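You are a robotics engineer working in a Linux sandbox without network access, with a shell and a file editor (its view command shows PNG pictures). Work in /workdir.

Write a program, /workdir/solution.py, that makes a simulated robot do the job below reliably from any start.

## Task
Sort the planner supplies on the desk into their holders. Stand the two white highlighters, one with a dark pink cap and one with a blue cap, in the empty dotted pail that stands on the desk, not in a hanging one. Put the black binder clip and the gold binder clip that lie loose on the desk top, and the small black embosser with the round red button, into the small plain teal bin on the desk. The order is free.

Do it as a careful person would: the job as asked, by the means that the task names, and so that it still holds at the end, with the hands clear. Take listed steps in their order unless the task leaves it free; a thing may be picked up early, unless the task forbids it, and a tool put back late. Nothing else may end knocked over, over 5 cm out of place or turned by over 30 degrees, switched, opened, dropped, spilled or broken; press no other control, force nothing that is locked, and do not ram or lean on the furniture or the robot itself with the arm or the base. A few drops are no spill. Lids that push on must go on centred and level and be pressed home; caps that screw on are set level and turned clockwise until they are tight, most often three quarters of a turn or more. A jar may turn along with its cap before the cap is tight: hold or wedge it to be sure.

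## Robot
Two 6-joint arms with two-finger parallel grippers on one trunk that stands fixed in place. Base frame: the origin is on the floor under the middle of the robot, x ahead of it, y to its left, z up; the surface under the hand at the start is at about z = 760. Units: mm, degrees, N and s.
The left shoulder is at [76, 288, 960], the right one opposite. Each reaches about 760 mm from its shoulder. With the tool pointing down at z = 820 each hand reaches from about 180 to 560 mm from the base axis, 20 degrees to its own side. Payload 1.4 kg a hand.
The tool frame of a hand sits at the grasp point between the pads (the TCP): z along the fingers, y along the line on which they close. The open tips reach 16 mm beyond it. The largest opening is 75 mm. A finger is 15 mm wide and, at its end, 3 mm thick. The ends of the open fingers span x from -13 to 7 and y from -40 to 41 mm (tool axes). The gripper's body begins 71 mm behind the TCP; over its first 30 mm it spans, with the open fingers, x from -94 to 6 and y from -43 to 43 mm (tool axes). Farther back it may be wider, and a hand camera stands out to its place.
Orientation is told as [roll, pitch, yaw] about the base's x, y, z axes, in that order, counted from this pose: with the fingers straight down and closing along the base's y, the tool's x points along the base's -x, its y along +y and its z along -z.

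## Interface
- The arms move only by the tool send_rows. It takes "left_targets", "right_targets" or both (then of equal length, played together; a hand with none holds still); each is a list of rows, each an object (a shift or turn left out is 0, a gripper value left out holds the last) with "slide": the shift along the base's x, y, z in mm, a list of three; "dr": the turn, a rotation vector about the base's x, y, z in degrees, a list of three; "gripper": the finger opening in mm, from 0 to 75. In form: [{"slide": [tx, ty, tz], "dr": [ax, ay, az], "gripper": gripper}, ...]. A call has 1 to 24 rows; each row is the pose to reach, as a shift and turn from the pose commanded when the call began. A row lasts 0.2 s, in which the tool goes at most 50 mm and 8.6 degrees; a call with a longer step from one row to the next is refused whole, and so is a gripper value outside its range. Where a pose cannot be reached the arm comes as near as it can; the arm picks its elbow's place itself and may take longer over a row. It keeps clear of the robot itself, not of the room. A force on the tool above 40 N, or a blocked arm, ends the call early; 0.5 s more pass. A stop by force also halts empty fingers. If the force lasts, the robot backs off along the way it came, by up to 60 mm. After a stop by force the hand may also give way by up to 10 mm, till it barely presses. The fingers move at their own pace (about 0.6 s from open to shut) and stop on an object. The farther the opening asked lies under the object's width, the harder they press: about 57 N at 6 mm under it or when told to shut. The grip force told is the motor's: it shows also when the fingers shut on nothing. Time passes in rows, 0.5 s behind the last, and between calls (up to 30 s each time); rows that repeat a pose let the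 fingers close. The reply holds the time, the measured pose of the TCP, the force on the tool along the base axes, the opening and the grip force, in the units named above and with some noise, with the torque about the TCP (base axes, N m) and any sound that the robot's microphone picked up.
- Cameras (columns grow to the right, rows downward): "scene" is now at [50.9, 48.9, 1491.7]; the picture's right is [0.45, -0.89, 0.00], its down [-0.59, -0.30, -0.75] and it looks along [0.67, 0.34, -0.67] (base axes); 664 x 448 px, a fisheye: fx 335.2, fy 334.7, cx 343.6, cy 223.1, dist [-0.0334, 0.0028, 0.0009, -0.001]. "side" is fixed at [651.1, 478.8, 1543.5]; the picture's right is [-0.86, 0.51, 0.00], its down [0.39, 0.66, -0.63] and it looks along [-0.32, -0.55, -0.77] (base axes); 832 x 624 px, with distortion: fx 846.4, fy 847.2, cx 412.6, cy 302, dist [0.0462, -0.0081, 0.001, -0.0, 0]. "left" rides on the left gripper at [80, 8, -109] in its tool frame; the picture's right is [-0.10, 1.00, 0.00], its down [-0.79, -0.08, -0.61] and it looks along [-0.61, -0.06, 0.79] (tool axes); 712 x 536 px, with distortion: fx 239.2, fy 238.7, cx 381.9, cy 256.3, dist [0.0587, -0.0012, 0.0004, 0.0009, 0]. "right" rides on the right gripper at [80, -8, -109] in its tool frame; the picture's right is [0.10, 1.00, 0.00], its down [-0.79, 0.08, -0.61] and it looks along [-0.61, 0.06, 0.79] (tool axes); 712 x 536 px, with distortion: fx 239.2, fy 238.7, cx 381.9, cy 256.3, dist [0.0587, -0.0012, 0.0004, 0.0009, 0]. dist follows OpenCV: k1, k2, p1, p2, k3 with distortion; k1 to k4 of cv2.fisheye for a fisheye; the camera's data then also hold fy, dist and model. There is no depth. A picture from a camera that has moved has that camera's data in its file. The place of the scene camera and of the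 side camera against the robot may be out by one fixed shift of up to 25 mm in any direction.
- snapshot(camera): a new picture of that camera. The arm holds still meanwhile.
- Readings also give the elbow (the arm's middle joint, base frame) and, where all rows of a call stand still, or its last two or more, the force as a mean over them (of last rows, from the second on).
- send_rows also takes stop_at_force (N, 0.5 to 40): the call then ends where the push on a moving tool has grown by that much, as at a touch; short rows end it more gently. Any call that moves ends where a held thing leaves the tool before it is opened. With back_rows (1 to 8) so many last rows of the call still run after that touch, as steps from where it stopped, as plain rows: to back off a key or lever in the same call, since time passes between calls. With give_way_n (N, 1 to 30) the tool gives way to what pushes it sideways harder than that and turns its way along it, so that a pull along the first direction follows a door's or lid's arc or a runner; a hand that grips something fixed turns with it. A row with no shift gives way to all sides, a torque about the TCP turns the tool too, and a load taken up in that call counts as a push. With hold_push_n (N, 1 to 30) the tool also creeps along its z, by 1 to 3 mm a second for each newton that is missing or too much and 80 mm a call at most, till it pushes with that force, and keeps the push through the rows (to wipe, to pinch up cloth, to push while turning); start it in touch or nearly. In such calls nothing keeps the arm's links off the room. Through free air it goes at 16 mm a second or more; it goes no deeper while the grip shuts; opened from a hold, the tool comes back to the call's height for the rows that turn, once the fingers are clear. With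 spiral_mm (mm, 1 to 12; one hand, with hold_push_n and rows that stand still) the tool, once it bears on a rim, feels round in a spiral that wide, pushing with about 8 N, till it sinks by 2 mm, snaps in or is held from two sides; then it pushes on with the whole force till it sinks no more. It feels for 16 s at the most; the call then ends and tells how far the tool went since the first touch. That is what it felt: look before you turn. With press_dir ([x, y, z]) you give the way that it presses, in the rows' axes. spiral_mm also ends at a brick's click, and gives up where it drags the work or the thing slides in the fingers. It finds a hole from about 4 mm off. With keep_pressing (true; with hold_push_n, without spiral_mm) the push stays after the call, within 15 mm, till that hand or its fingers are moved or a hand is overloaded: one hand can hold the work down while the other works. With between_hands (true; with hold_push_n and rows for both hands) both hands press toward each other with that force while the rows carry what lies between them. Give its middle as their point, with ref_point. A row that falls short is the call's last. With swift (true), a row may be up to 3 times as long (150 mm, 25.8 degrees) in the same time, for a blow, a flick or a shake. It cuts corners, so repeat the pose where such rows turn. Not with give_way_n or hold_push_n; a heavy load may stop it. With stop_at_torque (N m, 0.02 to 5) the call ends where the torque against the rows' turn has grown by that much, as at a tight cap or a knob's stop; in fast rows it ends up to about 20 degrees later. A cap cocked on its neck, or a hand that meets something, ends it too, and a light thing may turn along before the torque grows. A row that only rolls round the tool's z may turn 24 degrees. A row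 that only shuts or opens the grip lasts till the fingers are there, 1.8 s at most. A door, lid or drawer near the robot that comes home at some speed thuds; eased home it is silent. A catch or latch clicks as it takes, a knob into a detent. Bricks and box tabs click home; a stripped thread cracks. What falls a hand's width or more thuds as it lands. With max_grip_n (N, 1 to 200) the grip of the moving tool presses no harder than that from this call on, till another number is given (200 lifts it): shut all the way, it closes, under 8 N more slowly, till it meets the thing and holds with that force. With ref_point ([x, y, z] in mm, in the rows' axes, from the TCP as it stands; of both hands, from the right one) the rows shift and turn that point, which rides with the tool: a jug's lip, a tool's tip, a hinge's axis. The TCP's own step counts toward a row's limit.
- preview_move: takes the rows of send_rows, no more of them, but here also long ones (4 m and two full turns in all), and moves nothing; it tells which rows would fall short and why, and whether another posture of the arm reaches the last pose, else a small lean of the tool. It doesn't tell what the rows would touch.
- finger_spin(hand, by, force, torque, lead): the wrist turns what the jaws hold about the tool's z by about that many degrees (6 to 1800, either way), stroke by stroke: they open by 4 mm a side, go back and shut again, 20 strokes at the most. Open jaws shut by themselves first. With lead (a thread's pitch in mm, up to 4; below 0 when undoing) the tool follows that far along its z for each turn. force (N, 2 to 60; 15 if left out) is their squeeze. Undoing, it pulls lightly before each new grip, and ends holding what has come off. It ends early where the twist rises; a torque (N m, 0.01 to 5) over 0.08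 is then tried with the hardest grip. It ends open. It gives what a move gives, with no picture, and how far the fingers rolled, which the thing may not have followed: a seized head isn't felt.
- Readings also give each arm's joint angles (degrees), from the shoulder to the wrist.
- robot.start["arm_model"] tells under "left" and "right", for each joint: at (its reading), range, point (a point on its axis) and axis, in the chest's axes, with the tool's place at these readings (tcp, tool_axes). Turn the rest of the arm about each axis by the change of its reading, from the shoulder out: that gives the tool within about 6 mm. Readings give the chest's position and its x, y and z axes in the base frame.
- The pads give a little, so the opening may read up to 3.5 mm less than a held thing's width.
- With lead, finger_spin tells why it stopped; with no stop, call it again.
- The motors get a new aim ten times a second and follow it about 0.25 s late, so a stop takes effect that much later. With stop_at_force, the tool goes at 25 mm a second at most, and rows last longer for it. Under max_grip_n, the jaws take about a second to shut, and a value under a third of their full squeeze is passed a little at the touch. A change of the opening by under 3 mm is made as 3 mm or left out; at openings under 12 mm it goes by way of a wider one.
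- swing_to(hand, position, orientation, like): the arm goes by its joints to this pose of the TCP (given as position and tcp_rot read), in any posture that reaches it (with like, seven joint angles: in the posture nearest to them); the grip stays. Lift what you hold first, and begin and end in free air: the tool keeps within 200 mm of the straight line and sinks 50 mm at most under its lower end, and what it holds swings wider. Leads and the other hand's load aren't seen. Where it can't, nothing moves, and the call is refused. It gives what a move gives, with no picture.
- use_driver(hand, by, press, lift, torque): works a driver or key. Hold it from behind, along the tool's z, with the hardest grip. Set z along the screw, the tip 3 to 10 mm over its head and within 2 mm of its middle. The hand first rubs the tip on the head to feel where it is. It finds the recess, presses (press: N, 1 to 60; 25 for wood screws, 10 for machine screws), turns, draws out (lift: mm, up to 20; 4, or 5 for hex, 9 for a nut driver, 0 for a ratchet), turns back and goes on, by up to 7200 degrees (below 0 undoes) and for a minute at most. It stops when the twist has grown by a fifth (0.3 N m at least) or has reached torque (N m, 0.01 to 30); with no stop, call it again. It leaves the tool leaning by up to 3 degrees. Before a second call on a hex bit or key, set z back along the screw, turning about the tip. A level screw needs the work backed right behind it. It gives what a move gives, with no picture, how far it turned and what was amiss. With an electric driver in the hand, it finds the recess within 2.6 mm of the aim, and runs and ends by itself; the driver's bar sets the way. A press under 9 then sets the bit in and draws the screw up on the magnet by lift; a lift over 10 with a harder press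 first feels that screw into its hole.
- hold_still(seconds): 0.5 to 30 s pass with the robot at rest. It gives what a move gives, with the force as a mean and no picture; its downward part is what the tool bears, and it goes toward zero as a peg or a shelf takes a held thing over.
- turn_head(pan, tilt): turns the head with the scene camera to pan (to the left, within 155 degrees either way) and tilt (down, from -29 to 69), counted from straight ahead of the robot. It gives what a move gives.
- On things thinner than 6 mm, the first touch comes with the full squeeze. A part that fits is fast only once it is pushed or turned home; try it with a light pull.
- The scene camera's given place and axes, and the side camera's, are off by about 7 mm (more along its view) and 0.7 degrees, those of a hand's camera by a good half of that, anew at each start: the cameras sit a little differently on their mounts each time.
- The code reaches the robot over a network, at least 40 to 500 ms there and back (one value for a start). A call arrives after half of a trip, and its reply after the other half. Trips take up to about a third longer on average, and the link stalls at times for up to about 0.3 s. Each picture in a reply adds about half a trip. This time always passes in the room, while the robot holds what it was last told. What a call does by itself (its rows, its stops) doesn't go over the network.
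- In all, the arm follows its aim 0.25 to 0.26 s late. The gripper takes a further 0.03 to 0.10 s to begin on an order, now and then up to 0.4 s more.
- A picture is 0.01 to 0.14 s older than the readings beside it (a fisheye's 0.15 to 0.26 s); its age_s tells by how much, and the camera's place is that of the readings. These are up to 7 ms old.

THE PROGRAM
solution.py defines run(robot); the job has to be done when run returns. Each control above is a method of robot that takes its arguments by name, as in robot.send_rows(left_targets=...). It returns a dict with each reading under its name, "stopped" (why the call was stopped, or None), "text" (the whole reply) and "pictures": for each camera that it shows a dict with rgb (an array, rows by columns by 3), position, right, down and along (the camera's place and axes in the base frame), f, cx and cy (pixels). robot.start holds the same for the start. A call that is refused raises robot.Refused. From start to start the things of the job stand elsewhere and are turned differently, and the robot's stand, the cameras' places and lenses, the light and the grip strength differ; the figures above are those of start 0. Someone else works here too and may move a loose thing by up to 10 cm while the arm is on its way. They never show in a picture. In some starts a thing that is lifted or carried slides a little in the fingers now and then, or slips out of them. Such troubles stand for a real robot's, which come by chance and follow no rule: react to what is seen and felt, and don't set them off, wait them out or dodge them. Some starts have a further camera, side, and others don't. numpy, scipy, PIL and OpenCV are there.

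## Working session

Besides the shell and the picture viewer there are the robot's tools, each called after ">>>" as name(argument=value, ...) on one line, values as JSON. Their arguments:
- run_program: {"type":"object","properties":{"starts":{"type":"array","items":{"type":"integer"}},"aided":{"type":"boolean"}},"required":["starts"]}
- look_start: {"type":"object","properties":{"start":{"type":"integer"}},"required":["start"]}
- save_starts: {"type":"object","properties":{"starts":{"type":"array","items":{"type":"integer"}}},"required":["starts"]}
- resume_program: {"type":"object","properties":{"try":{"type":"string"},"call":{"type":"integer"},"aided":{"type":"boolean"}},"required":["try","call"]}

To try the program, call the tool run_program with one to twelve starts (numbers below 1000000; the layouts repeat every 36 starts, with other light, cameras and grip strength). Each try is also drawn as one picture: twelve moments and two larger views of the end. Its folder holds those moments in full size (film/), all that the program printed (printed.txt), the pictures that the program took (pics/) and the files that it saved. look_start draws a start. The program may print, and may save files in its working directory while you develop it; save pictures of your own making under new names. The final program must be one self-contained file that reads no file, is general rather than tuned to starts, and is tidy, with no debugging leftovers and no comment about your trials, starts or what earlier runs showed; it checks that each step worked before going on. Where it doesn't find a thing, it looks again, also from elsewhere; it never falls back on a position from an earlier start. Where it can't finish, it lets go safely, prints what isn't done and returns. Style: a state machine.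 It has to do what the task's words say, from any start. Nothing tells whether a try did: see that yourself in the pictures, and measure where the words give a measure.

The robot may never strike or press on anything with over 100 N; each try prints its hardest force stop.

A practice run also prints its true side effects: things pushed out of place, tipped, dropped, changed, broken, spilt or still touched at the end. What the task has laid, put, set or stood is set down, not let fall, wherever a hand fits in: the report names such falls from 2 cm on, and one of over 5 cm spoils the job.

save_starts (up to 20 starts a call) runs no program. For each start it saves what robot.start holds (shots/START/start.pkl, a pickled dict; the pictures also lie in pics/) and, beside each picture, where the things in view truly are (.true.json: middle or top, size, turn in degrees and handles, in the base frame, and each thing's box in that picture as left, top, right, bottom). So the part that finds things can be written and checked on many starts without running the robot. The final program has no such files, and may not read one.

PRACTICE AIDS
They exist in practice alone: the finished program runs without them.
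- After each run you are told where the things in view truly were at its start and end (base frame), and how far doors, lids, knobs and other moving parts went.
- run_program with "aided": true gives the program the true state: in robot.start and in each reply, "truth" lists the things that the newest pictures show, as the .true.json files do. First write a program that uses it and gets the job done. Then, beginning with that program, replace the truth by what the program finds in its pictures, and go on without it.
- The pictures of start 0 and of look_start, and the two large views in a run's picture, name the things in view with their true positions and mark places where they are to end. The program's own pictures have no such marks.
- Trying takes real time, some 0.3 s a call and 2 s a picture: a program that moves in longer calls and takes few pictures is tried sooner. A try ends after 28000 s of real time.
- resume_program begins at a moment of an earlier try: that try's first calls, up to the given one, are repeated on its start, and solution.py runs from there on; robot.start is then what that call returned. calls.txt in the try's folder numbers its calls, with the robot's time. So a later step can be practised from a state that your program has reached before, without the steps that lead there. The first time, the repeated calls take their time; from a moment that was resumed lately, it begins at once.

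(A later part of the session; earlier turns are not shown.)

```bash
    return xyz(np.sign(cos) * (half_x - corner) + corner * cos,
               np.sign(sin) * (half_y - corner) + corner * sin, z)


def lathe(profile, count=40):
    return np.vstack([ring(radius, radius, radius, z, count) for z, radius in profile])


def globe(count):
    latitudes = np.linspace(-1.5, 1.5, count // 2 + 1)
    return lathe(zip(np.sin(latitudes), np.cos(latitudes)), count)


# A shape's frame lies on the desk under it. The cameras see its convex parts, with a usual
# score; the hand avoids its solids; its balls fill it when it is carried.
Part = namedtuple("Part", "colour corners")
Shape = namedtuple("Shape", "parts usual_score solids balls pinch", defaults=((), None, None))

# The fingers close on a point of the shape, which may slide along its x, with their place this
# far beyond the TCP. The hand faces the shape's x turned by facing, give or take the play.
Pinch = namedtuple("Pinch", "point slide beyond facing play force")


def highlighter(cap_colour):
    lying = shift(6.5 * Z) @ turn(Y, 90 * DEG)
    cap = carry(lying, lathe([(-67.5, 4), (-63, 6), (-20.5, 6)], 12))
    barrel = carry(lying, lathe([(-20.5, 5.6), (40, 5.6), (67.5, 4.4)], 12))
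    return Shape([Part(cap_colour, cap), Part("white", barrel)], 0.7,
                 [Solid((-68, 68), (-6.5, 6.5), (0, 13))],
                 balls(grid(np.linspace(-61.5, 61.5, 12), 0, 6.5), 6.5),
                 Pinch(6.5 * Z, 56, 10, 0, 0, 45))


def binder_clip(colour):
    ends = [-12.3, 12.3]
    body = np.vstack([grid(ends, -5.5, [0, 15.5]), grid(ends, 8.3, 7.7)])
    return Shape([Part(colour, body)], 0.75, [Solid((-12.5, 12.5), (-22, 8), (0, 16))],
                 balls([*grid([-6, 6], 1, 7.7), *grid(0, [-8, -16], 7.7)], 7.7),
                 Pinch(7.7 * Z, 0, 9, 90 * DEG, 0, 30))


def fingertips(gap):
    tip = np.array([[7, 0, 15], [7, 3, 15], [7, 0, -14], [7, 8, -14], [-3, 0, 13], [-20, 0, -7]])
    return Shape([Part("dark", (tip + gap / 2 * Y) * [1, side, 1]) for side in (1, -1)], 0.8)


BUTTON = shift([4, 0, 43.5]) @ turn(Y, 20 * DEG)
EMBOSSER = Shape([Part("red", carry(BUTTON, globe(20) * [24.5, 17, 11])),
                  Part("dark", grid([-26, 26], [-21.3, 21.3], [0, 16.4]))], 0.65,
                 [Solid((-27, 28), (-22, 22), (0, 57))],
                 np.vstack([balls(grid([-21, -7, 7, 21], [-16, 0, 16], 7), 7),
                            balls(carry(BUTTON, grid([-12, 12], 0, 0)), 14)]),
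                 Pinch(origin(BUTTON), 0, 4, 0, 90 * DEG, 30))
BIN = Shape([Part("teal", np.vstack([ring(49.9, 42.6, 12, 56.3), ring(43.7, 36.2, 8, 2.4)]))], 0.9,
            [Solid((-50, 50), (-42.7, 42.7), (0, 60), 12, 0.11, 3)])
HANDLE = Arch((-51, 51), (-2, 2), (97, 168))
PAIL = Shape([Part("teal", lathe([(0, 36), (106, 50)]))], 0.65,
             [Solid((-50, 50), (-50, 50), (0, 110), 50, 0.125, 4), HANDLE])
PLANT = Shape([Part("white", lathe([(0, 42), (84, 45.7)])),
               Part("dark", lathe([(84, 38), (120, 22)]))], 0.45,
              [Solid((-47, 47), (-47, 47), (0, 86), 47), Solid((-38, 38), (-38, 38), (0, 135), 38)])
TAPE = Shape([Part("pink", lathe([(0, 22), (15, 22)]))], 0.5,
             [Solid((-23, 23), (-23, 23), (0, 15), 23)])
HOLDER_FLOOR = 4.0

# The desk's frame lies on its top at the bend of its front edge, with x pointing to the hutch.
DESK_EDGE = np.array([[0, -700, 0], [0, 0, 0], [-147, 77, 0]])
INWARD = np.cross(unit(np.diff(DESK_EDGE, axis=0)), Z)
WORKTOP = Solid((-110, 385), (-560, 330), (-30, 0))
FURNITURE = {"hutch": Solid((374, 900), (-1200, 900), (0, 255)),
             "organiser": Solid((374, 900), (-1200, -125), (0, 450)),
             "drawer pull": Solid((346, 400), (170, 285), (135, 195)),
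             "foil press": Solid((148, 345), (-925, -370), (0, 68), 15)}
ROBOT_PLATE = Solid((-300, 160), (-410, 410), (0, 905))
ROBOT_STAND = [ROBOT_PLATE, Solid((-80, 70), (-60, 60), (0, 1600), 50),
               *(Solid((5, 115), (y - 55, y + 55), (0, 1000), 55) for y in (-300, 300))]


def edge_margin(points):
    """How far points in the desk's frame lie inside its front edge."""
    return (points @ INWARD.T).max(-1)


class Place(enum.Enum):
    UNKNOWN = enum.auto()
    DESK = enum.auto()
    HAND = enum.auto()
    HOLDER = enum.auto()


class Thing:
    """A thing on the desk: what it looks like, where it belongs and where it is."""

    spread = np.array([30, 30, 0.5, 0.3 * DEG, 0.3 * DEG, 20 * DEG])
    drift = np.array([0.2, 0.2, 0, 0, 0, 0.3 * DEG])

    def __init__(self, name, shape, holder=None):
        self.name, self.shape, self.holder = name, shape, holder
        self.place, self.pose = Place.UNKNOWN, np.eye(4)

    def hulls(self):
        return [carry(self.pose, part.corners) for part in self.shape.parts]


E
cat > src/p3_vision.py <<'E'
# ---------------------------------------------------------------------------- pictures

# For each colour, the mix of red, green and blue that falls off at the edge of such a part.
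EDGE_MIXES = {"teal": (-1, 1, 0), "red": (1, -1, 0), "pink": (1, -1, 0), "blue": (-1, 0, 1),
              "white": (-0.5, -0.5, 1), "gold": (1, 0, -1), "dark": (-0.3, -0.3, -0.3)}

# After a twist t of the pose, the outline misses the edges by slopes @ t - misses sigmas.
Sighting = namedtuple("Sighting", "pose score slopes misses")
NOTHING = Sighting(None, 0, None, None)


def sample(image, pixels, order=1):
    return map_coordinates(image, [pixels[..., 1], pixels[..., 0]], order=order)


def told_pose(data):
    left, _, right = np.linalg.svd(np.array([data["right"], data["down"], data["along"]]).T)
    pose = shift(data["position"])
    pose[:3, :3] = left @ right
    return pose


class Picture:
    """A camera's picture, with maps of how well each pixel fits each of the things' colours."""

    def __init__(self, data, model):
        self.data, self.model, self.told = data, model, told_pose(data)
        self.rgb = cv2.GaussianBlur(np.asarray(data["rgb"], np.float32), (0, 0), 0.6)
        self.colours, self.edges, self.shade = {}, {}, None

    def frames(self):
        return self.model.frames(self.told, self.model.errors)

    def camera(self):
        return np.matmul(*self.frames())

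    def balance(self, desk_colour):
        """Makes the maps, with all colours taken relative to that of the desk."""
        rgb = self.rgb / desk_colour
        red, green, blue = np.moveaxis(np.log(rgb + 0.06), -1, 0)
        light, redness, blueness = rgb.mean(-1), red - green, blue - green
        colours = {"teal": ramp(redness, -0.15, -0.4) * ramp(blueness, 0.6, 0.35),
                   "blue": ramp(blueness, 0.35, 0.7) * ramp(redness, 0.2, 0),
                   "pink": ramp(redness, 0.25, 0.65) * ramp(blueness, -0.35, -0.1),
                   "red": ramp(redness, 0.7, 1.2) * ramp(blueness, 0.7, 0.4),
                   "gold": ramp(blueness, -0.25, -0.6) * ramp(redness, 1.0, 0.7)}
        colours = {name: fit * ramp(light, 0.05, 0.12) for name, fit in colours.items()}
        plain = 1 - np.max(list(colours.values()), 0)
        colours["white"] = plain * ramp(blueness - 0.15 * light, -0.08, 0.1) * ramp(light, 0.2, 0.4)
        colours["dark"] = plain * ramp(light, 0.45, 0.18)
        self.colours, self.shade = colours, np.log(light + 0.1)
        self.edges = {name: rgb @ np.float32(mix) for name, mix in EDGE_MIXES.items()}

    def project(self, points):
        """Pixels for points in the camera's frame."""
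        data, dist = self.data, self.data["dist"]
        x, y, z = np.moveaxis(points, -1, 0)
        off_axis = np.sqrt(x * x + y * y) + 1e-9
        if data["model"] == "fisheye":
            angle = np.arctan2(off_axis, z)
            scale = angle * np.polyval([*dist[::-1], 1], angle**2) / off_axis
            u, v = x * scale, y * scale
        else:
            z = np.maximum(z, off_axis / 3)
            x, y, square = x / z, y / z, (off_axis / z) ** 2
            scale = np.polyval([dist[4], dist[1], dist[0], 1], square)
            scale = scale + 2 * (dist[2] * y + dist[3] * x)
            u, v = x * scale + dist[3] * square, y * scale + dist[2] * square
        return np.stack([data["f"] * u + data["cx"], data["fy"] * v + data["cy"]], -1)


class View:
    """A picture as taken from a camera pose, with a mask of where nothing is in the way."""

    def __init__(self, picture, camera, mask=None):
        self.picture, self.camera = picture, camera
        self.mask = np.ones(picture.rgb.shape[:2], np.uint8) if mask is None else mask

    def project(self, points):
        return self.picture.project((points - origin(self.camera)) @ self.camera[:3, :3])

    def pixels_per_mm(self, points):
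        return self.picture.data["f"] / length(points - origin(self.camera))

    def without(self, hulls):
        """This view, with these convex sets of points masked out as well."""
        mask = self.mask.copy()
        for points in hulls:
            if (points.mean(0) - origin(self.camera)) @ self.camera[:3, 2] > 30:
                polygon = cv2.convexHull(self.project(points).round().astype(np.int32))
                cv2.fillConvexPoly(mask, polygon, 0)
                cv2.polylines(mask, [polygon], True, 0, 3)
        return View(self.picture, self.camera, mask)

    def shows(self, points):
        return sample(self.mask, self.project(points), order=0) > 0

    def outline(self, part, poses, count=24, facets=20):
        """Points evenly spread round a part's outline, with their pixels and outward normals."""
        corners = carry(poses, part.corners)
        pixels = self.project(corners)
        angle = np.linspace(0, 2 * np.pi, facets + 1)
        each = np.arange(len(poses))[:, None]
        outermost = (np.c_[np.cos(angle), np.sin(angle)] @ pixels.swapaxes(1, 2)).argmax(-1)
        polygon, sides = corners[each, outermost], np.diff(pixels[each, outermost], axis=1)
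        spans = length(sides) + 1e-9
        ends = spans.cumsum(1)
        stations = (np.arange(count) + 0.5) / count * ends[:, -1:]
        side = (ends[:, None] < stations[..., None]).sum(-1)
        back = ((ends[each, side] - stations) / spans[each, side])[..., None]
        points = back * polygon[each, side] + (1 - back) * polygon[each, side + 1]
        return points, self.project(points), unit(sides)[each, side][..., ::-1] * [1, -1]

    def share_shown(self, shape, pose):
        return np.mean([self.shows(self.outline(part, pose[None])[0]) for part in shape.parts])

    def score(self, shape, poses):
        """How much more of its colours a shape has within its outline than around; usually 1."""
        total, weight = 0, 0.15 * len(shape.parts)
        for part in shape.parts:
            _, pixels, normals = self.outline(part, poses)
            outward = pixels - pixels.mean(1, keepdims=True)
            offsets = [-0.4 * outward, -1.3 * normals, 1.7 * normals, 2.5 * normals + 0.3 * outward]
            fits = sample(self.picture.colours[part.colour], pixels + np.array(offsets))
            shown = sample(self.mask, pixels, order=0)
            total = total + (np.tensordot([0.5, 0.5, -0.5, -0.7], fits, 1) * shown).mean(1)
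            weight = weight + shown.mean(1)
        return 1.15 * total / weight / shape.usual_score

    def find(self, shape, poses, freedom):
        """The best match near any of these poses, which may be nudged by about freedom."""
        if len(poses) == 0:
            return NOTHING
        for scale in (1, 0.7, 0.4, 0.2):
            best = poses[np.argsort(-self.score(shape, poses))[:10]]
            steps = scale * freedom * DICE.normal(size=(150, 6))
            poses = np.concatenate([best, nudged(DICE.choice(best, len(steps)), steps)])
        return self.fit(shape, poses[self.score(shape, poses).argmax()], freedom)

    def likely(self, shape, poses):
        """Those of many poses that put each part near some of its colour, the best first."""
        total = 0
        for part in shape.parts:
            middles = carry(poses, part.corners.mean(0)[None])[:, 0]
            blur = 0.7 * part.corners.std(0).min() * np.median(self.pixels_per_mm(middles))
            colour = cv2.GaussianBlur(self.picture.colours[part.colour] * self.mask, (0, 0), blur)
            fits = sample(colour, self.project(middles))
            total = total + np.minimum(fits, 0.4 if part is shape.parts[0] else 0.15)
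        order = np.argsort(-total, kind="stable")[:2000]
        return poses[order[total[order] > 0.14]]

    def edge_misses(self, part, pose, reach):
        """Rows of how a twist shifts an outline's point, and how far off the nearest edge is."""
        points, pixels, normals = (item[0] for item in self.outline(part, pose[None], 48, 120))
        offsets = np.arange(-reach - 1, reach + 1.01, 0.2)
        crossings = pixels[:, None] + offsets[:, None] * normals[:, None]
        profiles = sample(self.picture.edges[part.colour], crossings)
        falls = -5 * gaussian_filter1d(profiles, 4, order=1)
        misses, strength = offsets[falls.argmax(1)], falls.max(1)
        usable = sample(self.mask, crossings, order=0).all(1)
        usable &= (abs(misses) < reach - 0.5) & (strength > 0.02)
        moved = carry(nudged(pose, 1e-4 * np.eye(6)) @ inverse(pose), points)
        slopes = ((self.project(moved) - pixels) * normals).sum(-1).T / 1e-4
        noise = 0.3 + 0.4 * self.pixels_per_mm(points) + 0.02 / strength.clip(0.02)
        return (np.c_[slopes, misses] / noise[:, None])[usable]

    def fit(self, shape, pose, freedom):
        """Draws the shape's outline onto the nearest edges of its colours."""
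        step, total = np.zeros(6), np.zeros(6)
        for reach in (4, 3.5, 3, 3):
            pose = nudged(pose, step)
            rows = np.vstack([self.edge_misses(part, pose, reach) for part in shape.parts])
            step = np.zeros(6)
            for _ in range(3):
                weighted = rows / np.sqrt(5 + 5 * (rows[:, :6] @ step - rows[:, 6]) ** 2)[:, None]
                slopes, misses = weighted[:, :6], weighted[:, 6]
                step = np.linalg.solve(slopes.T @ slopes + np.diag(freedom**-2),
                                       slopes.T @ misses - total * freedom**-2)
            total += step
        reduced = np.linalg.qr(np.vstack([weighted, np.zeros((7, 7))]), mode="r")[:6]
        return Sighting(pose, self.score(shape, pose[None])[0], reduced[:, :6], reduced[:, 6])

    def wire_scores(self, wires):
        """How much more clearly than usual a thin line runs along each of these curves."""
        pixels = self.project(wires)
        normals = unit(np.gradient(pixels, axis=1))[..., ::-1] * [1, -1]
        across = (1.5 + 2 * self.pixels_per_mm(wires)[..., None]) * normals
        steps = np.linspace(-5 / 3, 5 / 3, 11)[:, None, None, None]
        shades = sample(self.picture.shade, pixels + steps * across)
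        left, middle, right = shades[:-6], shades[3:-3], shades[6:]
        ridges = (abs(2 * middle - left - right) - abs(left - right)).max(0).clip(0, 0.5)
        shown = self.shows(wires) * (1 - sample(self.picture.colours["teal"], pixels))
        return ((ridges - (ridges * shown).sum() / (shown.sum() + 1)) * shown).mean(1)


E
cat > src/p4_world.py <<'E'
# ---------------------------------------------------------------------------- what is known

# How far a search may nudge a pose, as twists.
ON_DESK = np.array([4, 4, 0.1, 0.1 * DEG, 0.1 * DEG, 15 * DEG])
NEARBY = np.array([2, 2, 2, 0.5 * DEG, 0.5 * DEG, 4 * DEG])
IN_FINGERS = np.array([5, 1, 5, 1.5 * DEG, 6 * DEG, 1.5 * DEG])
IN_HOLDER = np.array([2, 2, 1, 3 * DEG, 3 * DEG, 8 * DEG])

# Scores that confirm a thing where it is expected, and that make out a thing anywhere.
CONFIRMED, RECOGNISED = 0.45, 0.7
BALL = 1.15 * globe(8)
HANDLE_TURNS = turn(Z, np.arange(0, 180, 3) * DEG)
FAR = 70.0


class World:
    """The places of the desk and the things, and the robot's errors, in one Kalman filter."""

    def __init__(self, models):
        self.bin, self.pail = Thing("bin", BIN), Thing("pail", PAIL)
        self.embosser = Thing("embosser", EMBOSSER, self.bin)
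        self.pens = [Thing(f"{colour} highlighter", highlighter(colour), self.pail)
                     for colour in ("blue", "pink")]
        self.clips = [Thing("gold clip", binder_clip("gold"), self.bin),
                      Thing("black clip", binder_clip("dark"), self.bin)]
        self.bystanders = [Thing("plant", PLANT), Thing("tape", TAPE)]
        self.things = [self.bin, self.pail, *self.pens, self.embosser, *self.bystanders,
                       *self.clips]
        self.models = models
        members = models + self.things
        ends = np.cumsum([len(member.spread) for member in members])
        self.slots = {member: slice(end - len(member.spread), end)
                      for member, end in zip(members, ends)}
        self.covariance = np.diag(np.concatenate([member.spread for member in members]) ** 2)
        self.desk = None
        self.desk_colours = {}
        self.handle_votes = np.zeros(len(HANDLE_TURNS))

    def on_desk(self, *left_out):
        return [thing for thing in self.things
                if thing.place is Place.DESK and thing not in left_out]

    def contents(self, holder):
        return [thing for thing in self.things
                if thing.place is Place.HOLDER and thing.holder is holder]

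    def fixtures(self):
        return ([(self.desk, solid) for solid in FURNITURE.values()]
                + [(np.eye(4), solid) for solid in ROBOT_STAND])

    def loosen(self, member, spread):
        slot = self.slots[member]
        self.covariance[slot, slot] += np.diag(spread**2)

    def put(self, thing, pose):
        """Takes a thing to lie on the desk at about this pose, forgetting where it was."""
        moved = origin(pose) - origin(thing.pose)
        for inside in self.contents(thing):
            inside.pose = shift(moved) @ inside.pose
        if thing is self.pail and length(moved) > 15:
            self.handle_votes *= 0.05
        thing.place, thing.pose = Place.DESK, pose
        self.covariance[self.slots[thing]] = self.covariance[:, self.slots[thing]] = 0
        self.loosen(thing, thing.spread)

    def appearances(self, view, thing, steps):
        """Where a thing (None: the tool) seems to be, were the estimates off by these steps."""
        model = view.picture.model
        carrier, mount = model.frames(view.picture.told, model.errors + steps[:, self.slots[model]])
        poses = carrier if thing is None else nudged(thing.pose, steps[:, self.slots[thing]])
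        return view.camera @ inverse(carrier @ mount) @ poses

    def absorb(self, view, thing, sighting):
        """Corrects all estimates by a sighting, unless it contradicts them."""
        size = len(self.covariance)
        step, probes = np.zeros(size), 1e-5 * np.eye(size + 1, size, -1)
        noise = (25 if thing in self.bystanders else 1) * np.eye(6)
        for _ in range(2):
            twists = twist_between(sighting.pose, self.appearances(view, thing, step + probes))
            slopes = sighting.slopes @ (twists[1:] - twists[0]).T / 1e-5
            news = sighting.misses - sighting.slopes @ twists[0] + slopes @ step
            trust = inverse(slopes @ self.covariance @ slopes.T + noise)
            gain = self.covariance @ slopes.T @ trust
            step = gain @ news
        TRACE("chi", thing, news @ trust @ news)
        if news @ trust @ news > 35:
            return False
        kept = np.eye(size) - gain @ slopes
        self.covariance = kept @ self.covariance @ kept.T + gain @ noise @ gain.T
        for model in self.models:
            model.errors = model.errors + step[self.slots[model]]
        for other in self.on_desk():
            other.pose = nudged(other.pose, step[self.slots[other]])
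        return True

    def expected(self, view, thing, shape):
        """The best match of a thing among the poses that the estimates leave open."""
        steps = DICE.multivariate_normal(np.zeros(len(self.covariance)), self.covariance, 400,
                                         check_valid="ignore", method="eigh")
        steps *= np.linspace(0, 2, len(steps))[:, None]
        return view.find(shape, self.appearances(view, thing, steps), NEARBY)

    def anywhere(self, view, thing):
        """The best match of a thing on the free part of the worktop."""
        spots = xyz(DICE.uniform(*WORKTOP.x, 80000), DICE.uniform(*WORKTOP.y, 80000), 0)
        spots = carry(self.desk, spots[edge_margin(spots) > -5])
        taken = [(other.pose, other.shape.solids[0]._replace(wall=0))
                 for other in self.on_desk(thing)]
        room = clearances(balls(spots + 10 * Z, 0)[:, None], taken + self.fixtures()).min(0)
        spots = spots[room > 0.5 * thing.shape.solids[0].y[1]]
        poses = shift(spots) @ turn(Z, DICE.uniform(0, 2 * np.pi, len(spots)))
        return view.find(thing.shape, view.likely(thing.shape, poses), ON_DESK)

    def locate(self, view, thing):
        """Looks for a thing where it was, then all over; whether it is seen, None if hidden."""
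        view.camera = view.picture.camera()
        view = view.without([hull for other in self.on_desk(thing) for hull in other.hulls()])
        near = far = NOTHING
        if thing.place is Place.DESK:
            if view.share_shown(thing.shape, thing.pose) < 0.3:
                return None
            self.loosen(thing, thing.drift)
            near = self.expected(view, thing, thing.shape)
        if near.score < RECOGNISED:
            far = self.anywhere(view, thing)
        elif thing in self.clips:
            turned = thing.pose @ turn(Z, np.linspace(0.5, 2 * np.pi - 0.5, 40))
            far = view.find(thing.shape, turned, ON_DESK / 2)
        TRACE("score", thing, near, far)
        if far.score > max(RECOGNISED, near.score + 0.1):
            self.put(thing, far.pose)
            return self.absorb(view, thing, far)
        if near.score < CONFIRMED:
            return False
        if self.absorb(view, thing, near):
            return True
        self.put(thing, thing.pose)
        return self.absorb(view, thing, near)

    def find_desk(self, view):
        """Fits the desk's front edge to where its bright top borders on the dark floor."""
        points = np.linspace(DESK_EDGE[:-1], DESK_EDGE[1:], 30)

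        def pose(values):
            return shift(xyz(values[..., 0], values[..., 1], DESK_Z)) @ turn(Z, values[..., 2])

        def cost(values):
            total = 0
            for width in (4, 12, 30):
                sides = np.array([carry(pose(values), (points + way * INWARD).reshape(-1, 3))
                                  for way in (width, -width)])
                inner, outer = sample(view.picture.shade, view.project(sides))
                steps = ramp(inner - outer, 0.1, 0.6) * ramp(inner, -0.9, -0.5)
                total = total + ((0.3 - steps) * view.shows(sides).all(0)).mean(1)
            return total

        values, least = cheapest(cost, [(100, 500), (-350, 350), (-1.1, 1.1)], 8000, 14)
        LOG("desk", values[:2], round(values[2] / DEG, 1), round(least, 2))
        if least < -0.6:
            self.desk = pose(values)

    def find_handle(self, view):
        """Turns the pail so that its handle lies where the pictures so far show a wire."""
        poses = shift(origin(self.pail.pose)) @ HANDLE_TURNS
        wires = carry(poses, HANDLE.points(np.linspace(0.25, np.pi - 0.25, 40)))
        self.handle_votes += view.wire_scores(wires)
        self.pail.pose = poses[gaussian_filter1d(self.handle_votes, 1, mode="wrap").argmax()]
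        TRACE("handle", self.pail, view.wire_scores(wires))

    def find_fingertips(self, picture, gap):
        """Learns how the camera sits on the hand from where it shows the fingertips."""
        roots = carry(picture.frames()[0], grid([-20, 7], [-70, 70], [-13, -50]))
        view = View(picture, picture.camera()).without([roots])
        sighting = self.expected(view, None, fingertips(gap))
        TRACE("score", None, sighting, NOTHING)
        if sighting.score > RECOGNISED:
            self.absorb(view, None, sighting)

    def find_in_holder(self, view, thing):
        """Looks for a thing in its holder, and tells whether it is seen there."""
        count = 6000
        spin = turn(Z, DICE.uniform(0, 2 * np.pi, count))
        if thing in self.pens:
            slope = DICE.choice([-1, 1], count) * DICE.uniform(52, 80, count) * DEG
            spots = DICE.uniform([-22, -22, 62], [22, 22, 74], (count, 3))
            lying = spin @ turn(Y, slope) @ shift(-6.5 * Z)
        else:
            spots = DICE.uniform([-36, -28, HOLDER_FLOOR], [36, 28, 22], (count, 3))
            lying = spin @ turn(DICE.normal(0, 10 * DEG, (count, 3)))
        poses = view.likely(thing.shape, thing.holder.pose @ shift(spots) @ lying)
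        sighting = view.find(thing.shape, poses, IN_HOLDER)
        TRACE("inside", thing, sighting)
        if sighting.score > CONFIRMED:
            thing.place, thing.pose = Place.HOLDER, sighting.pose
        return sighting.score > CONFIRMED

    def open_view(self, picture, robot_balls):
        """A view of the picture with the robot masked out and the colours set by the desk's."""
        hulls = [row[:3] + row[3] * BALL for row in robot_balls]
        hulls += [grid([0, ROBOT_PLATE.x[1]], [y, y + 82], ROBOT_PLATE.z[1])
                  for y in np.arange(*ROBOT_PLATE.y, 82)]
        view = View(picture, picture.camera()).without(hulls)
        if self.desk is None:
            spots = grid(np.linspace(350, 550, 20), np.linspace(-250, 200, 20), DESK_Z)
        else:
            spots = carry(self.desk, grid(np.linspace(20, 370, 25), np.linspace(-360, 160, 30), 0))
        bare = view.without([hull for thing in self.on_desk() for hull in thing.hulls()])
        spots = spots[bare.shows(spots)]
        if len(spots) > 12:
            columns, rows = view.project(spots).astype(int).T
            self.desk_colours[picture.model] = np.median(picture.rgb[rows, columns], 0) + 1
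        picture.balance(self.desk_colours.get(picture.model, picture.rgb.mean((0, 1)) + 1))
        self.loosen(picture.model, picture.model.drift)
        return view

    def observe(self, view):
        """Updates the things on the desk; maps each to whether it is seen, None if hidden."""
        seen = {thing: self.locate(view, thing) for thing in self.things
                if thing.place in (Place.DESK, Place.UNKNOWN)}
        view.camera = view.picture.camera()
        if seen[self.pail]:
            self.find_handle(view)
        return seen


def solids_of(things):
    return [(thing.pose, solid) for thing in things for solid in thing.shape.solids]


def clearances(rows, obstacles):
    """For each (pose, solid), how near the nearest of these balls comes to it, FAR at most."""
    flat = np.ascontiguousarray(rows.reshape(-1, 4).T, np.float32)
    lows, highs = flat[:3] - flat[3], flat[:3] + flat[3]
    result = np.full((len(obstacles), flat.shape[1] // rows.shape[-2]), FAR)
    for nearest, (pose, solid) in zip(result, obstacles):
        box = carry(pose, grid(*solid[:3])).astype(np.float32)[..., None]
        close = np.flatnonzero(((highs > box.min(0) - FAR) & (lows < box.max(0) + FAR)).all(0))
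        local = (flat[:3, close].T - origin(pose)) @ pose[:3, :3]
        np.minimum.at(nearest, close // rows.shape[-2], solid.distance(local) - flat[3, close])
    return result.reshape((len(obstacles),) + rows.shape[:-2])


E
python3 - <<'E'
s=open('/workdir/dev.py').read()
s=s.replace("r[h+'_finger_gap']) for","m.hand_balls(r[h+'_finger_gap'])) for").replace("(view.cover<9e3)","(view.mask<1)").replace("m.BAIL","m.HANDLE").replace("KEY={","KEY={'tape':'washi tape',")
s=s.replace("    u=min(c,key","    t=types.SimpleNamespace(name=t.name,pose=t.pose.copy())\n    if 'clip' in t.name: t.pose[:3,3]-=7*t.pose[:3,1]\n    u=min(c,key")
s+='''
def tracer(out):
    def T(k,t,*a):
        n=t.name.replace(' highlighter','').replace(' clip','')[:5] if t else 'tips'
        if k=='score': out(f' {n} {a[0].score:.2f}'+(f'/{a[1].score:.2f}' if a[1].pose is not None else ''))
        if k=='chi': out(f'({a[0]:.0f})')
        if k=='handle': out(f'[h{a[0].argmax()*3} {a[0].max():.2f}]')
        if k in('inside','held'): out(f' {k}:{n} {a[0].score:.2f}')
    return T
'''
open('/workdir/dev.py','w').write(s)
E
cat > t1.py <<'E'
from dev import *
import lay
m=load(print);L=[]
m.TRACE=tracer(lambda s:print(s,end=''))
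for n in(4,11,16):
    st=pickle.load(open(f'shots/{n}/start.pkl','rb'));M,W=setup(m,st);t0=time.time();log=pickle.load(open(f'runs/005_start{n}/log.pkl','rb'))
    for i in(0,2,6,10,14,20,24,28,32,0):
        c,r=log[i];p=m.Picture(r['pictures'][c],M[c]);q={h:np.radians([45*s,0,0,80,0,0]) for h,s in(('left',1),('right',-1))}
        if c!='scene': q[c]=M[c].solve(p.told@m.inverse(M[c].mount))[0]
        v=W.open_view(p,np.vstack([M[h].body(q[h],m.hand_balls(75)) for h in q]));print(c[0],end='')
        if c=='scene': W.find_desk(v)
        else: W.find_fingertips(p,75)
        W.observe(v);print()
        if i in(0,2,28): L.append(draw(m,W,v,.75))
    print(time.time()-t0,[(t.name[:5],err(t,lay.truth(n))) for t in W.on_desk()])
    for h in('left','right'): print(M[h].errors/np.repeat([m.DEG,m.DEG,1,1,m.DEG],3))
tile(L,4,'v/a.png')
print([G['cal'] for G in pickle.load(open('shape1.pkl','rb'))[0]])
E
python3 t1.py | sed 's/array//g'
```

```text
sdesk [325.6 155.4] 0.2 -1.59
 bin 0.00/1.00(0) pail 0.00/0.86(1) blue 0.00/1.14(2) pink 0.00/1.22(2) embos 0.00/1.21(1) plant 0.00/1.07(0) tape 0.00/1.57(0) gold 0.00/1.22(0) black 0.00/1.11(2)[h12 0.11]
l tips 0.78(5) bin 0.95(7) pail 1.09(3) blue 0.85(10) pink 1.21(3) embos 1.22(2) tape 1.10(0) gold 1.15/1.14(1) black 1.12/1.14(2)[h39 0.03]
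l tips 0.95(1) bin 0.85(1) pail 1.08(1) blue 0.93(5) pink 1.21(2) embos 1.19(1) plant 1.43(0) tape 1.10(0) gold 1.02/1.06(1) black 1.15/1.15(2)[h18 0.05]
l tips 0.92(0) bin 1.00(1) blue 0.94(5) pink 1.20(2) embos 1.22(1) tape 1.18(0) gold 0.95/1.02(1) black 1.20/1.19(2)
l tips 0.49 pail 1.11(2) blue 0.84(4) pink 1.14(12) embos 1.28(1) plant 1.10(1) gold 1.14/1.09(3) black 1.02/1.07(6)[h12 0.07]
r tips 0.53 bin 0.74(1) pail 0.98(2) blue 0.76(17) pink 1.20(4) embos 1.25(6) plant 1.35(1) tape 1.16(1) gold 1.21/1.07(2) black 1.07/1.04(5)[h21 0.14]
r tips 0.51 pail 0.82(1) blue 0.79(8) pink 0.95(8) embos 1.02(2) black 0.85/0.86(4)[h69 0.10]
r tips 0.81(0) bin 0.99(8) pail 0.94(8) blue 0.62/0.24(12) pink 1.12(6) embos 0.82(1) plant 0.94(0) tape 1.11(0) gold 1.11/1.08(1) black 0.87/0.87(2)[h18 0.16]
r tips 0.53 bin 1.03(1) pail 0.61/0.59(3) blue 0.99(8) pink 1.25(6) embos 1.10(0) plant 0.97(1) gold 1.15/1.12(1) black 0.99/0.94(5)[h18 0.18]
sdesk [317.9 147.5] 0.5 -1.63
 bin 1.03(1) pail 0.90(2) blue 0.99(4) pink 1.19(8) embos 1.23(1) plant 1.13(0) tape 1.56(0) gold 1.23/1.26(1) black 1.10/1.10(2)[h15 0.12]
4.141353368759155 [('bin', ([-4.6,  4.6,  0.1])), ('pail', ([-2.9,  6.7, -1. ])), ('blue ', ([-0.9,  5.1,  1. ])), ('pink ', ([-3.5,  5.3,  0.5])), ('embos', ([-4. ,  7. ,  1.5])), ('plant', ([ -5.3,   7.9, -49.4])), ('tape', ([nan, nan, nan])), ('gold ', ([-5. ,  6.2,  0.6])), ('black', ([ -17.1,    5.9, -178.4]))]
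[ 1.2  0.1 -0.4  3.9 -1.4 -1.3 10.   0.4 -5.6  5.8 -1.4 -5.9  0.3 -0.   0. ]
[-1.2 -0.2  0.4  3.1  1.2 -2.2 10.2 10.3 -1.  -2.9  0.4  2.1  0.1 -0.1 -0.1]
sdesk [321.1 147. ] -0.7 -1.86
 bin 0.00/1.04(0) pail 0.00/1.00(2) blue 0.00/1.06(2) pink 0.00/1.20(2) embos 0.00/1.13(0) plant 0.00/1.07(0) tape 0.00/1.61(0) gold 0.00/1.29(0) black 0.00/1.03(0)[h12 0.13]
l tips 0.58 bin 0.85(2) pail 0.97(2) blue 0.92(4) pink 0.92(3) embos 1.22(2) tape 0.89(0) gold 1.24/1.24(3) black 0.98/0.96(1)[h90 0.05]
l tips 0.64 bin 0.75(2) pail 1.01(1) blue 1.01(5) pink 1.01(2) embos 1.24(1) plant 1.10(1) tape 0.92(0) gold 1.22/1.24(2) black 1.17/1.17(1)[h15 0.08]
l tips 0.90(0) bin 0.93(0) pail 0.91(1) blue 0.99(3) pink 0.91(2) embos 1.23(1) tape 1.12(0) gold 1.27/1.25(1) black 1.14/1.14(1)[h3 0.06]
l tips 0.47 pail 1.15(1) blue 0.81(5) pink 0.98(3) embos 1.26(4) plant 1.13(1) gold 1.18/1.23(10) black 1.11/1.02(2)[h12 0.10]
r tips 0.49 bin 0.93(6) pail 1.19(2) blue 0.97(8) pink 1.19(1) plant 1.04(0) tape 1.17(0) gold 1.02/1.22(0) black 1.00/0.95(3)[h18 0.21]
r tips 0.75(5) pail 0.85(1) blue 1.18(6) pink 1.09(6) embos 1.02(1) gold 0.95/0.89(8) black 0.84/0.84(1)[h9 0.22]
r tips 0.78(1) bin 1.01(1) pail 1.05(1) blue 0.87(11) pink 0.84(3) plant 1.15(0) tape 1.11(0) gold 1.19/1.12(3) black 1.06/1.09(2)[h12 0.08]
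r tips 0.40 bin 1.01(1) pail 0.99(6) blue 1.10(9) pink 1.15(9) embos 0.96(3) plant 1.26(1) gold 1.19/1.18(1) black 0.97/0.95(1)[h12 0.24]
sdesk [326.5 149.7] 0.0 -1.9
 bin 1.06(0) pail 1.08(2) blue 1.10(4) pink 1.15(4) embos 1.15(0) plant 1.31(0) tape 1.59(0) gold 1.25/1.26(5) black 1.09/1.01(1)[h12 0.14]
3.8936314582824707 [('bin', ([2.8, 6.2, 0.4])), ('pail', ([4.6, 7. , 0. ])), ('blue ', ([6.4, 5.3, 1.3])), ('pink ', ([7.6, 6.1, 0.8])), ('embos', ([3.3, 8.1, 1.5])), ('plant', ([ 2.9,  9. , 63.8])), ('tape', ([nan, nan, nan])), ('gold ', ([ 4.2,  5.6, -0.1])), ('black', ([2.6, 7. , 0.8]))]
[-0.4 -0.5 -0.1 -0.7  3.9  2.8  2.  -5.1 -0.8  3.5 -0.5  1.5 -0.2  0.   0.1]
[ -0.2  -0.3  -0.4  -3.6   1.4   5.4 -13.3  -1.    1.8   7.8  -2.6   0.3  -0.    0.    0.1]
sdesk [332.8 158. ] -1.4 -1.87
 bin 0.00/1.00(1) pail 0.00/0.62 blue 0.00/1.22(4) pink 0.00/1.27(2) embos 0.00/0.95(2) plant 0.00/0.91(0) tape 0.00/1.57(0) gold 0.00/0.93(1) black 0.00/1.02(1)
l tips 0.50 bin 0.95(1) pail 0.00/1.06(1) blue 0.49/0.45(12) pink 1.28(1) embos 1.18(6) gold 0.95/0.98(3) black 0.98/0.95(5)[h99 0.06]
l tips 0.78(0) bin 0.93(1) pail 0.87(1) blue 0.69/0.49(6) pink 1.29(1) embos 1.05(1) plant 1.20(0) tape 0.76(0) gold 1.00/1.05(4) black 0.98/0.96(2)[h126 0.09]
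l tips 0.87(0) bin 0.96(1) pail 0.96(1) blue 0.50/0.47(16) pink 1.30(3) embos 1.20(1) tape 1.05(1) gold 0.99/0.98(2) black 1.08/1.05(1)[h120 0.03]
l tips 0.58 pail 1.02(6) blue 0.52/0.51(20) pink 1.15(3) embos 1.29(1) plant 1.13(2) black 0.92/0.93(1)[h138 0.12]
r tips 0.65 bin 1.00(1) pail 0.97(1) blue 1.05(7) pink 1.27(8) embos 1.23(2) plant 1.12(0) gold 0.98/1.16(1) black 0.92/0.99(18)[h168 0.07]
r tips 0.54 pail 0.84(5) blue 1.06(5) pink 1.22(5) embos 1.04(3) black 1.12/1.11(8)[h123 0.14]
r tips 0.65 bin 1.03(3) pail 0.93(1) blue 0.64/0.68(4) pink 1.34(1) plant 1.07(0) tape 0.90(0) gold 1.07/1.07(4) black 0.98/1.07(9)[h123 0.13]
r tips 0.43 pail 0.56/0.57(1) blue 1.14(3) pink 1.28(7) embos 1.03(6) plant 1.22(0) gold 0.84/0.95(1) black 1.05/1.04(7)[h123 0.08]
sdesk [329.4 146.1] -0.9 -1.85
 bin 1.05(1) pail 0.82(4) blue 0.94(8) pink 1.09(2) embos 0.99(1) plant 1.19(0) tape 1.54(0) gold 0.87/0.86(5) black 1.02/1.05(9)[h120 0.08]
4.691624879837036 [('bin', ([ 5.9,  2.5, -1.2])), ('pail', ([3.9, 1. , 0. ])), ('blue ', ([ 4.9, -0.6, -0.1])), ('pink ', ([4.6, 1.4, 0.3])), ('embos', ([ 3.6,  0.8, -1.1])), ('plant', ([  4.3,   1.5, 163.3])), ('tape', ([nan, nan, nan])), ('gold ', ([ -9.6,  -0.9, 176.8])), ('black', ([   6.6,   16.3, -179.7]))]
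[-0.5 -0.3 -0.7 -2.3  0.3  0.7 -3.1  2.5 -1.6  0.6 -1.6 -0.7 -0.1 -0.  -0. ]
[-0.5 -0.4 -0.1 -0.8  0.2 -2.9  1.3  7.8 -2.  -7.5 -2.1 -2.5 -0.  -0.3 -0.2]
[([[ 2.2,  2.2, -2.7,  4. , -2.1, -0.3,  3. , -1.9, -0.4, -0.1,  0.1,  0. ],
       [-1.4,  2.4, -3.7,  4.2,  0.9, -2. , -5.8,  0.1,  5.4, -0.1,  0.2, -0.1]]), ([[-1.4, -0.5, -0.6, -0.6,  3.8,  2.4,  3. , -1.3,  4.6, -0.2, -0.3,  0.1],
       [ 1.1, -4.2,  5.1, -5.5,  0.2,  6.7,  5.6, -2.6, -4.7, -0.1,  0.1,  0.3]]), ([[-0.9, -1.9,  1.9, -3.4,  0.6, -0.2,  2.4, -2.4, -1.9, -0.1, -0.4,  0.1],
       [ 1.2, -1.6,  1.4, -2.1, -0.9, -1.6, -7.2, -1.8,  2.6,  0.5, -0.1, -0. ]])]
```

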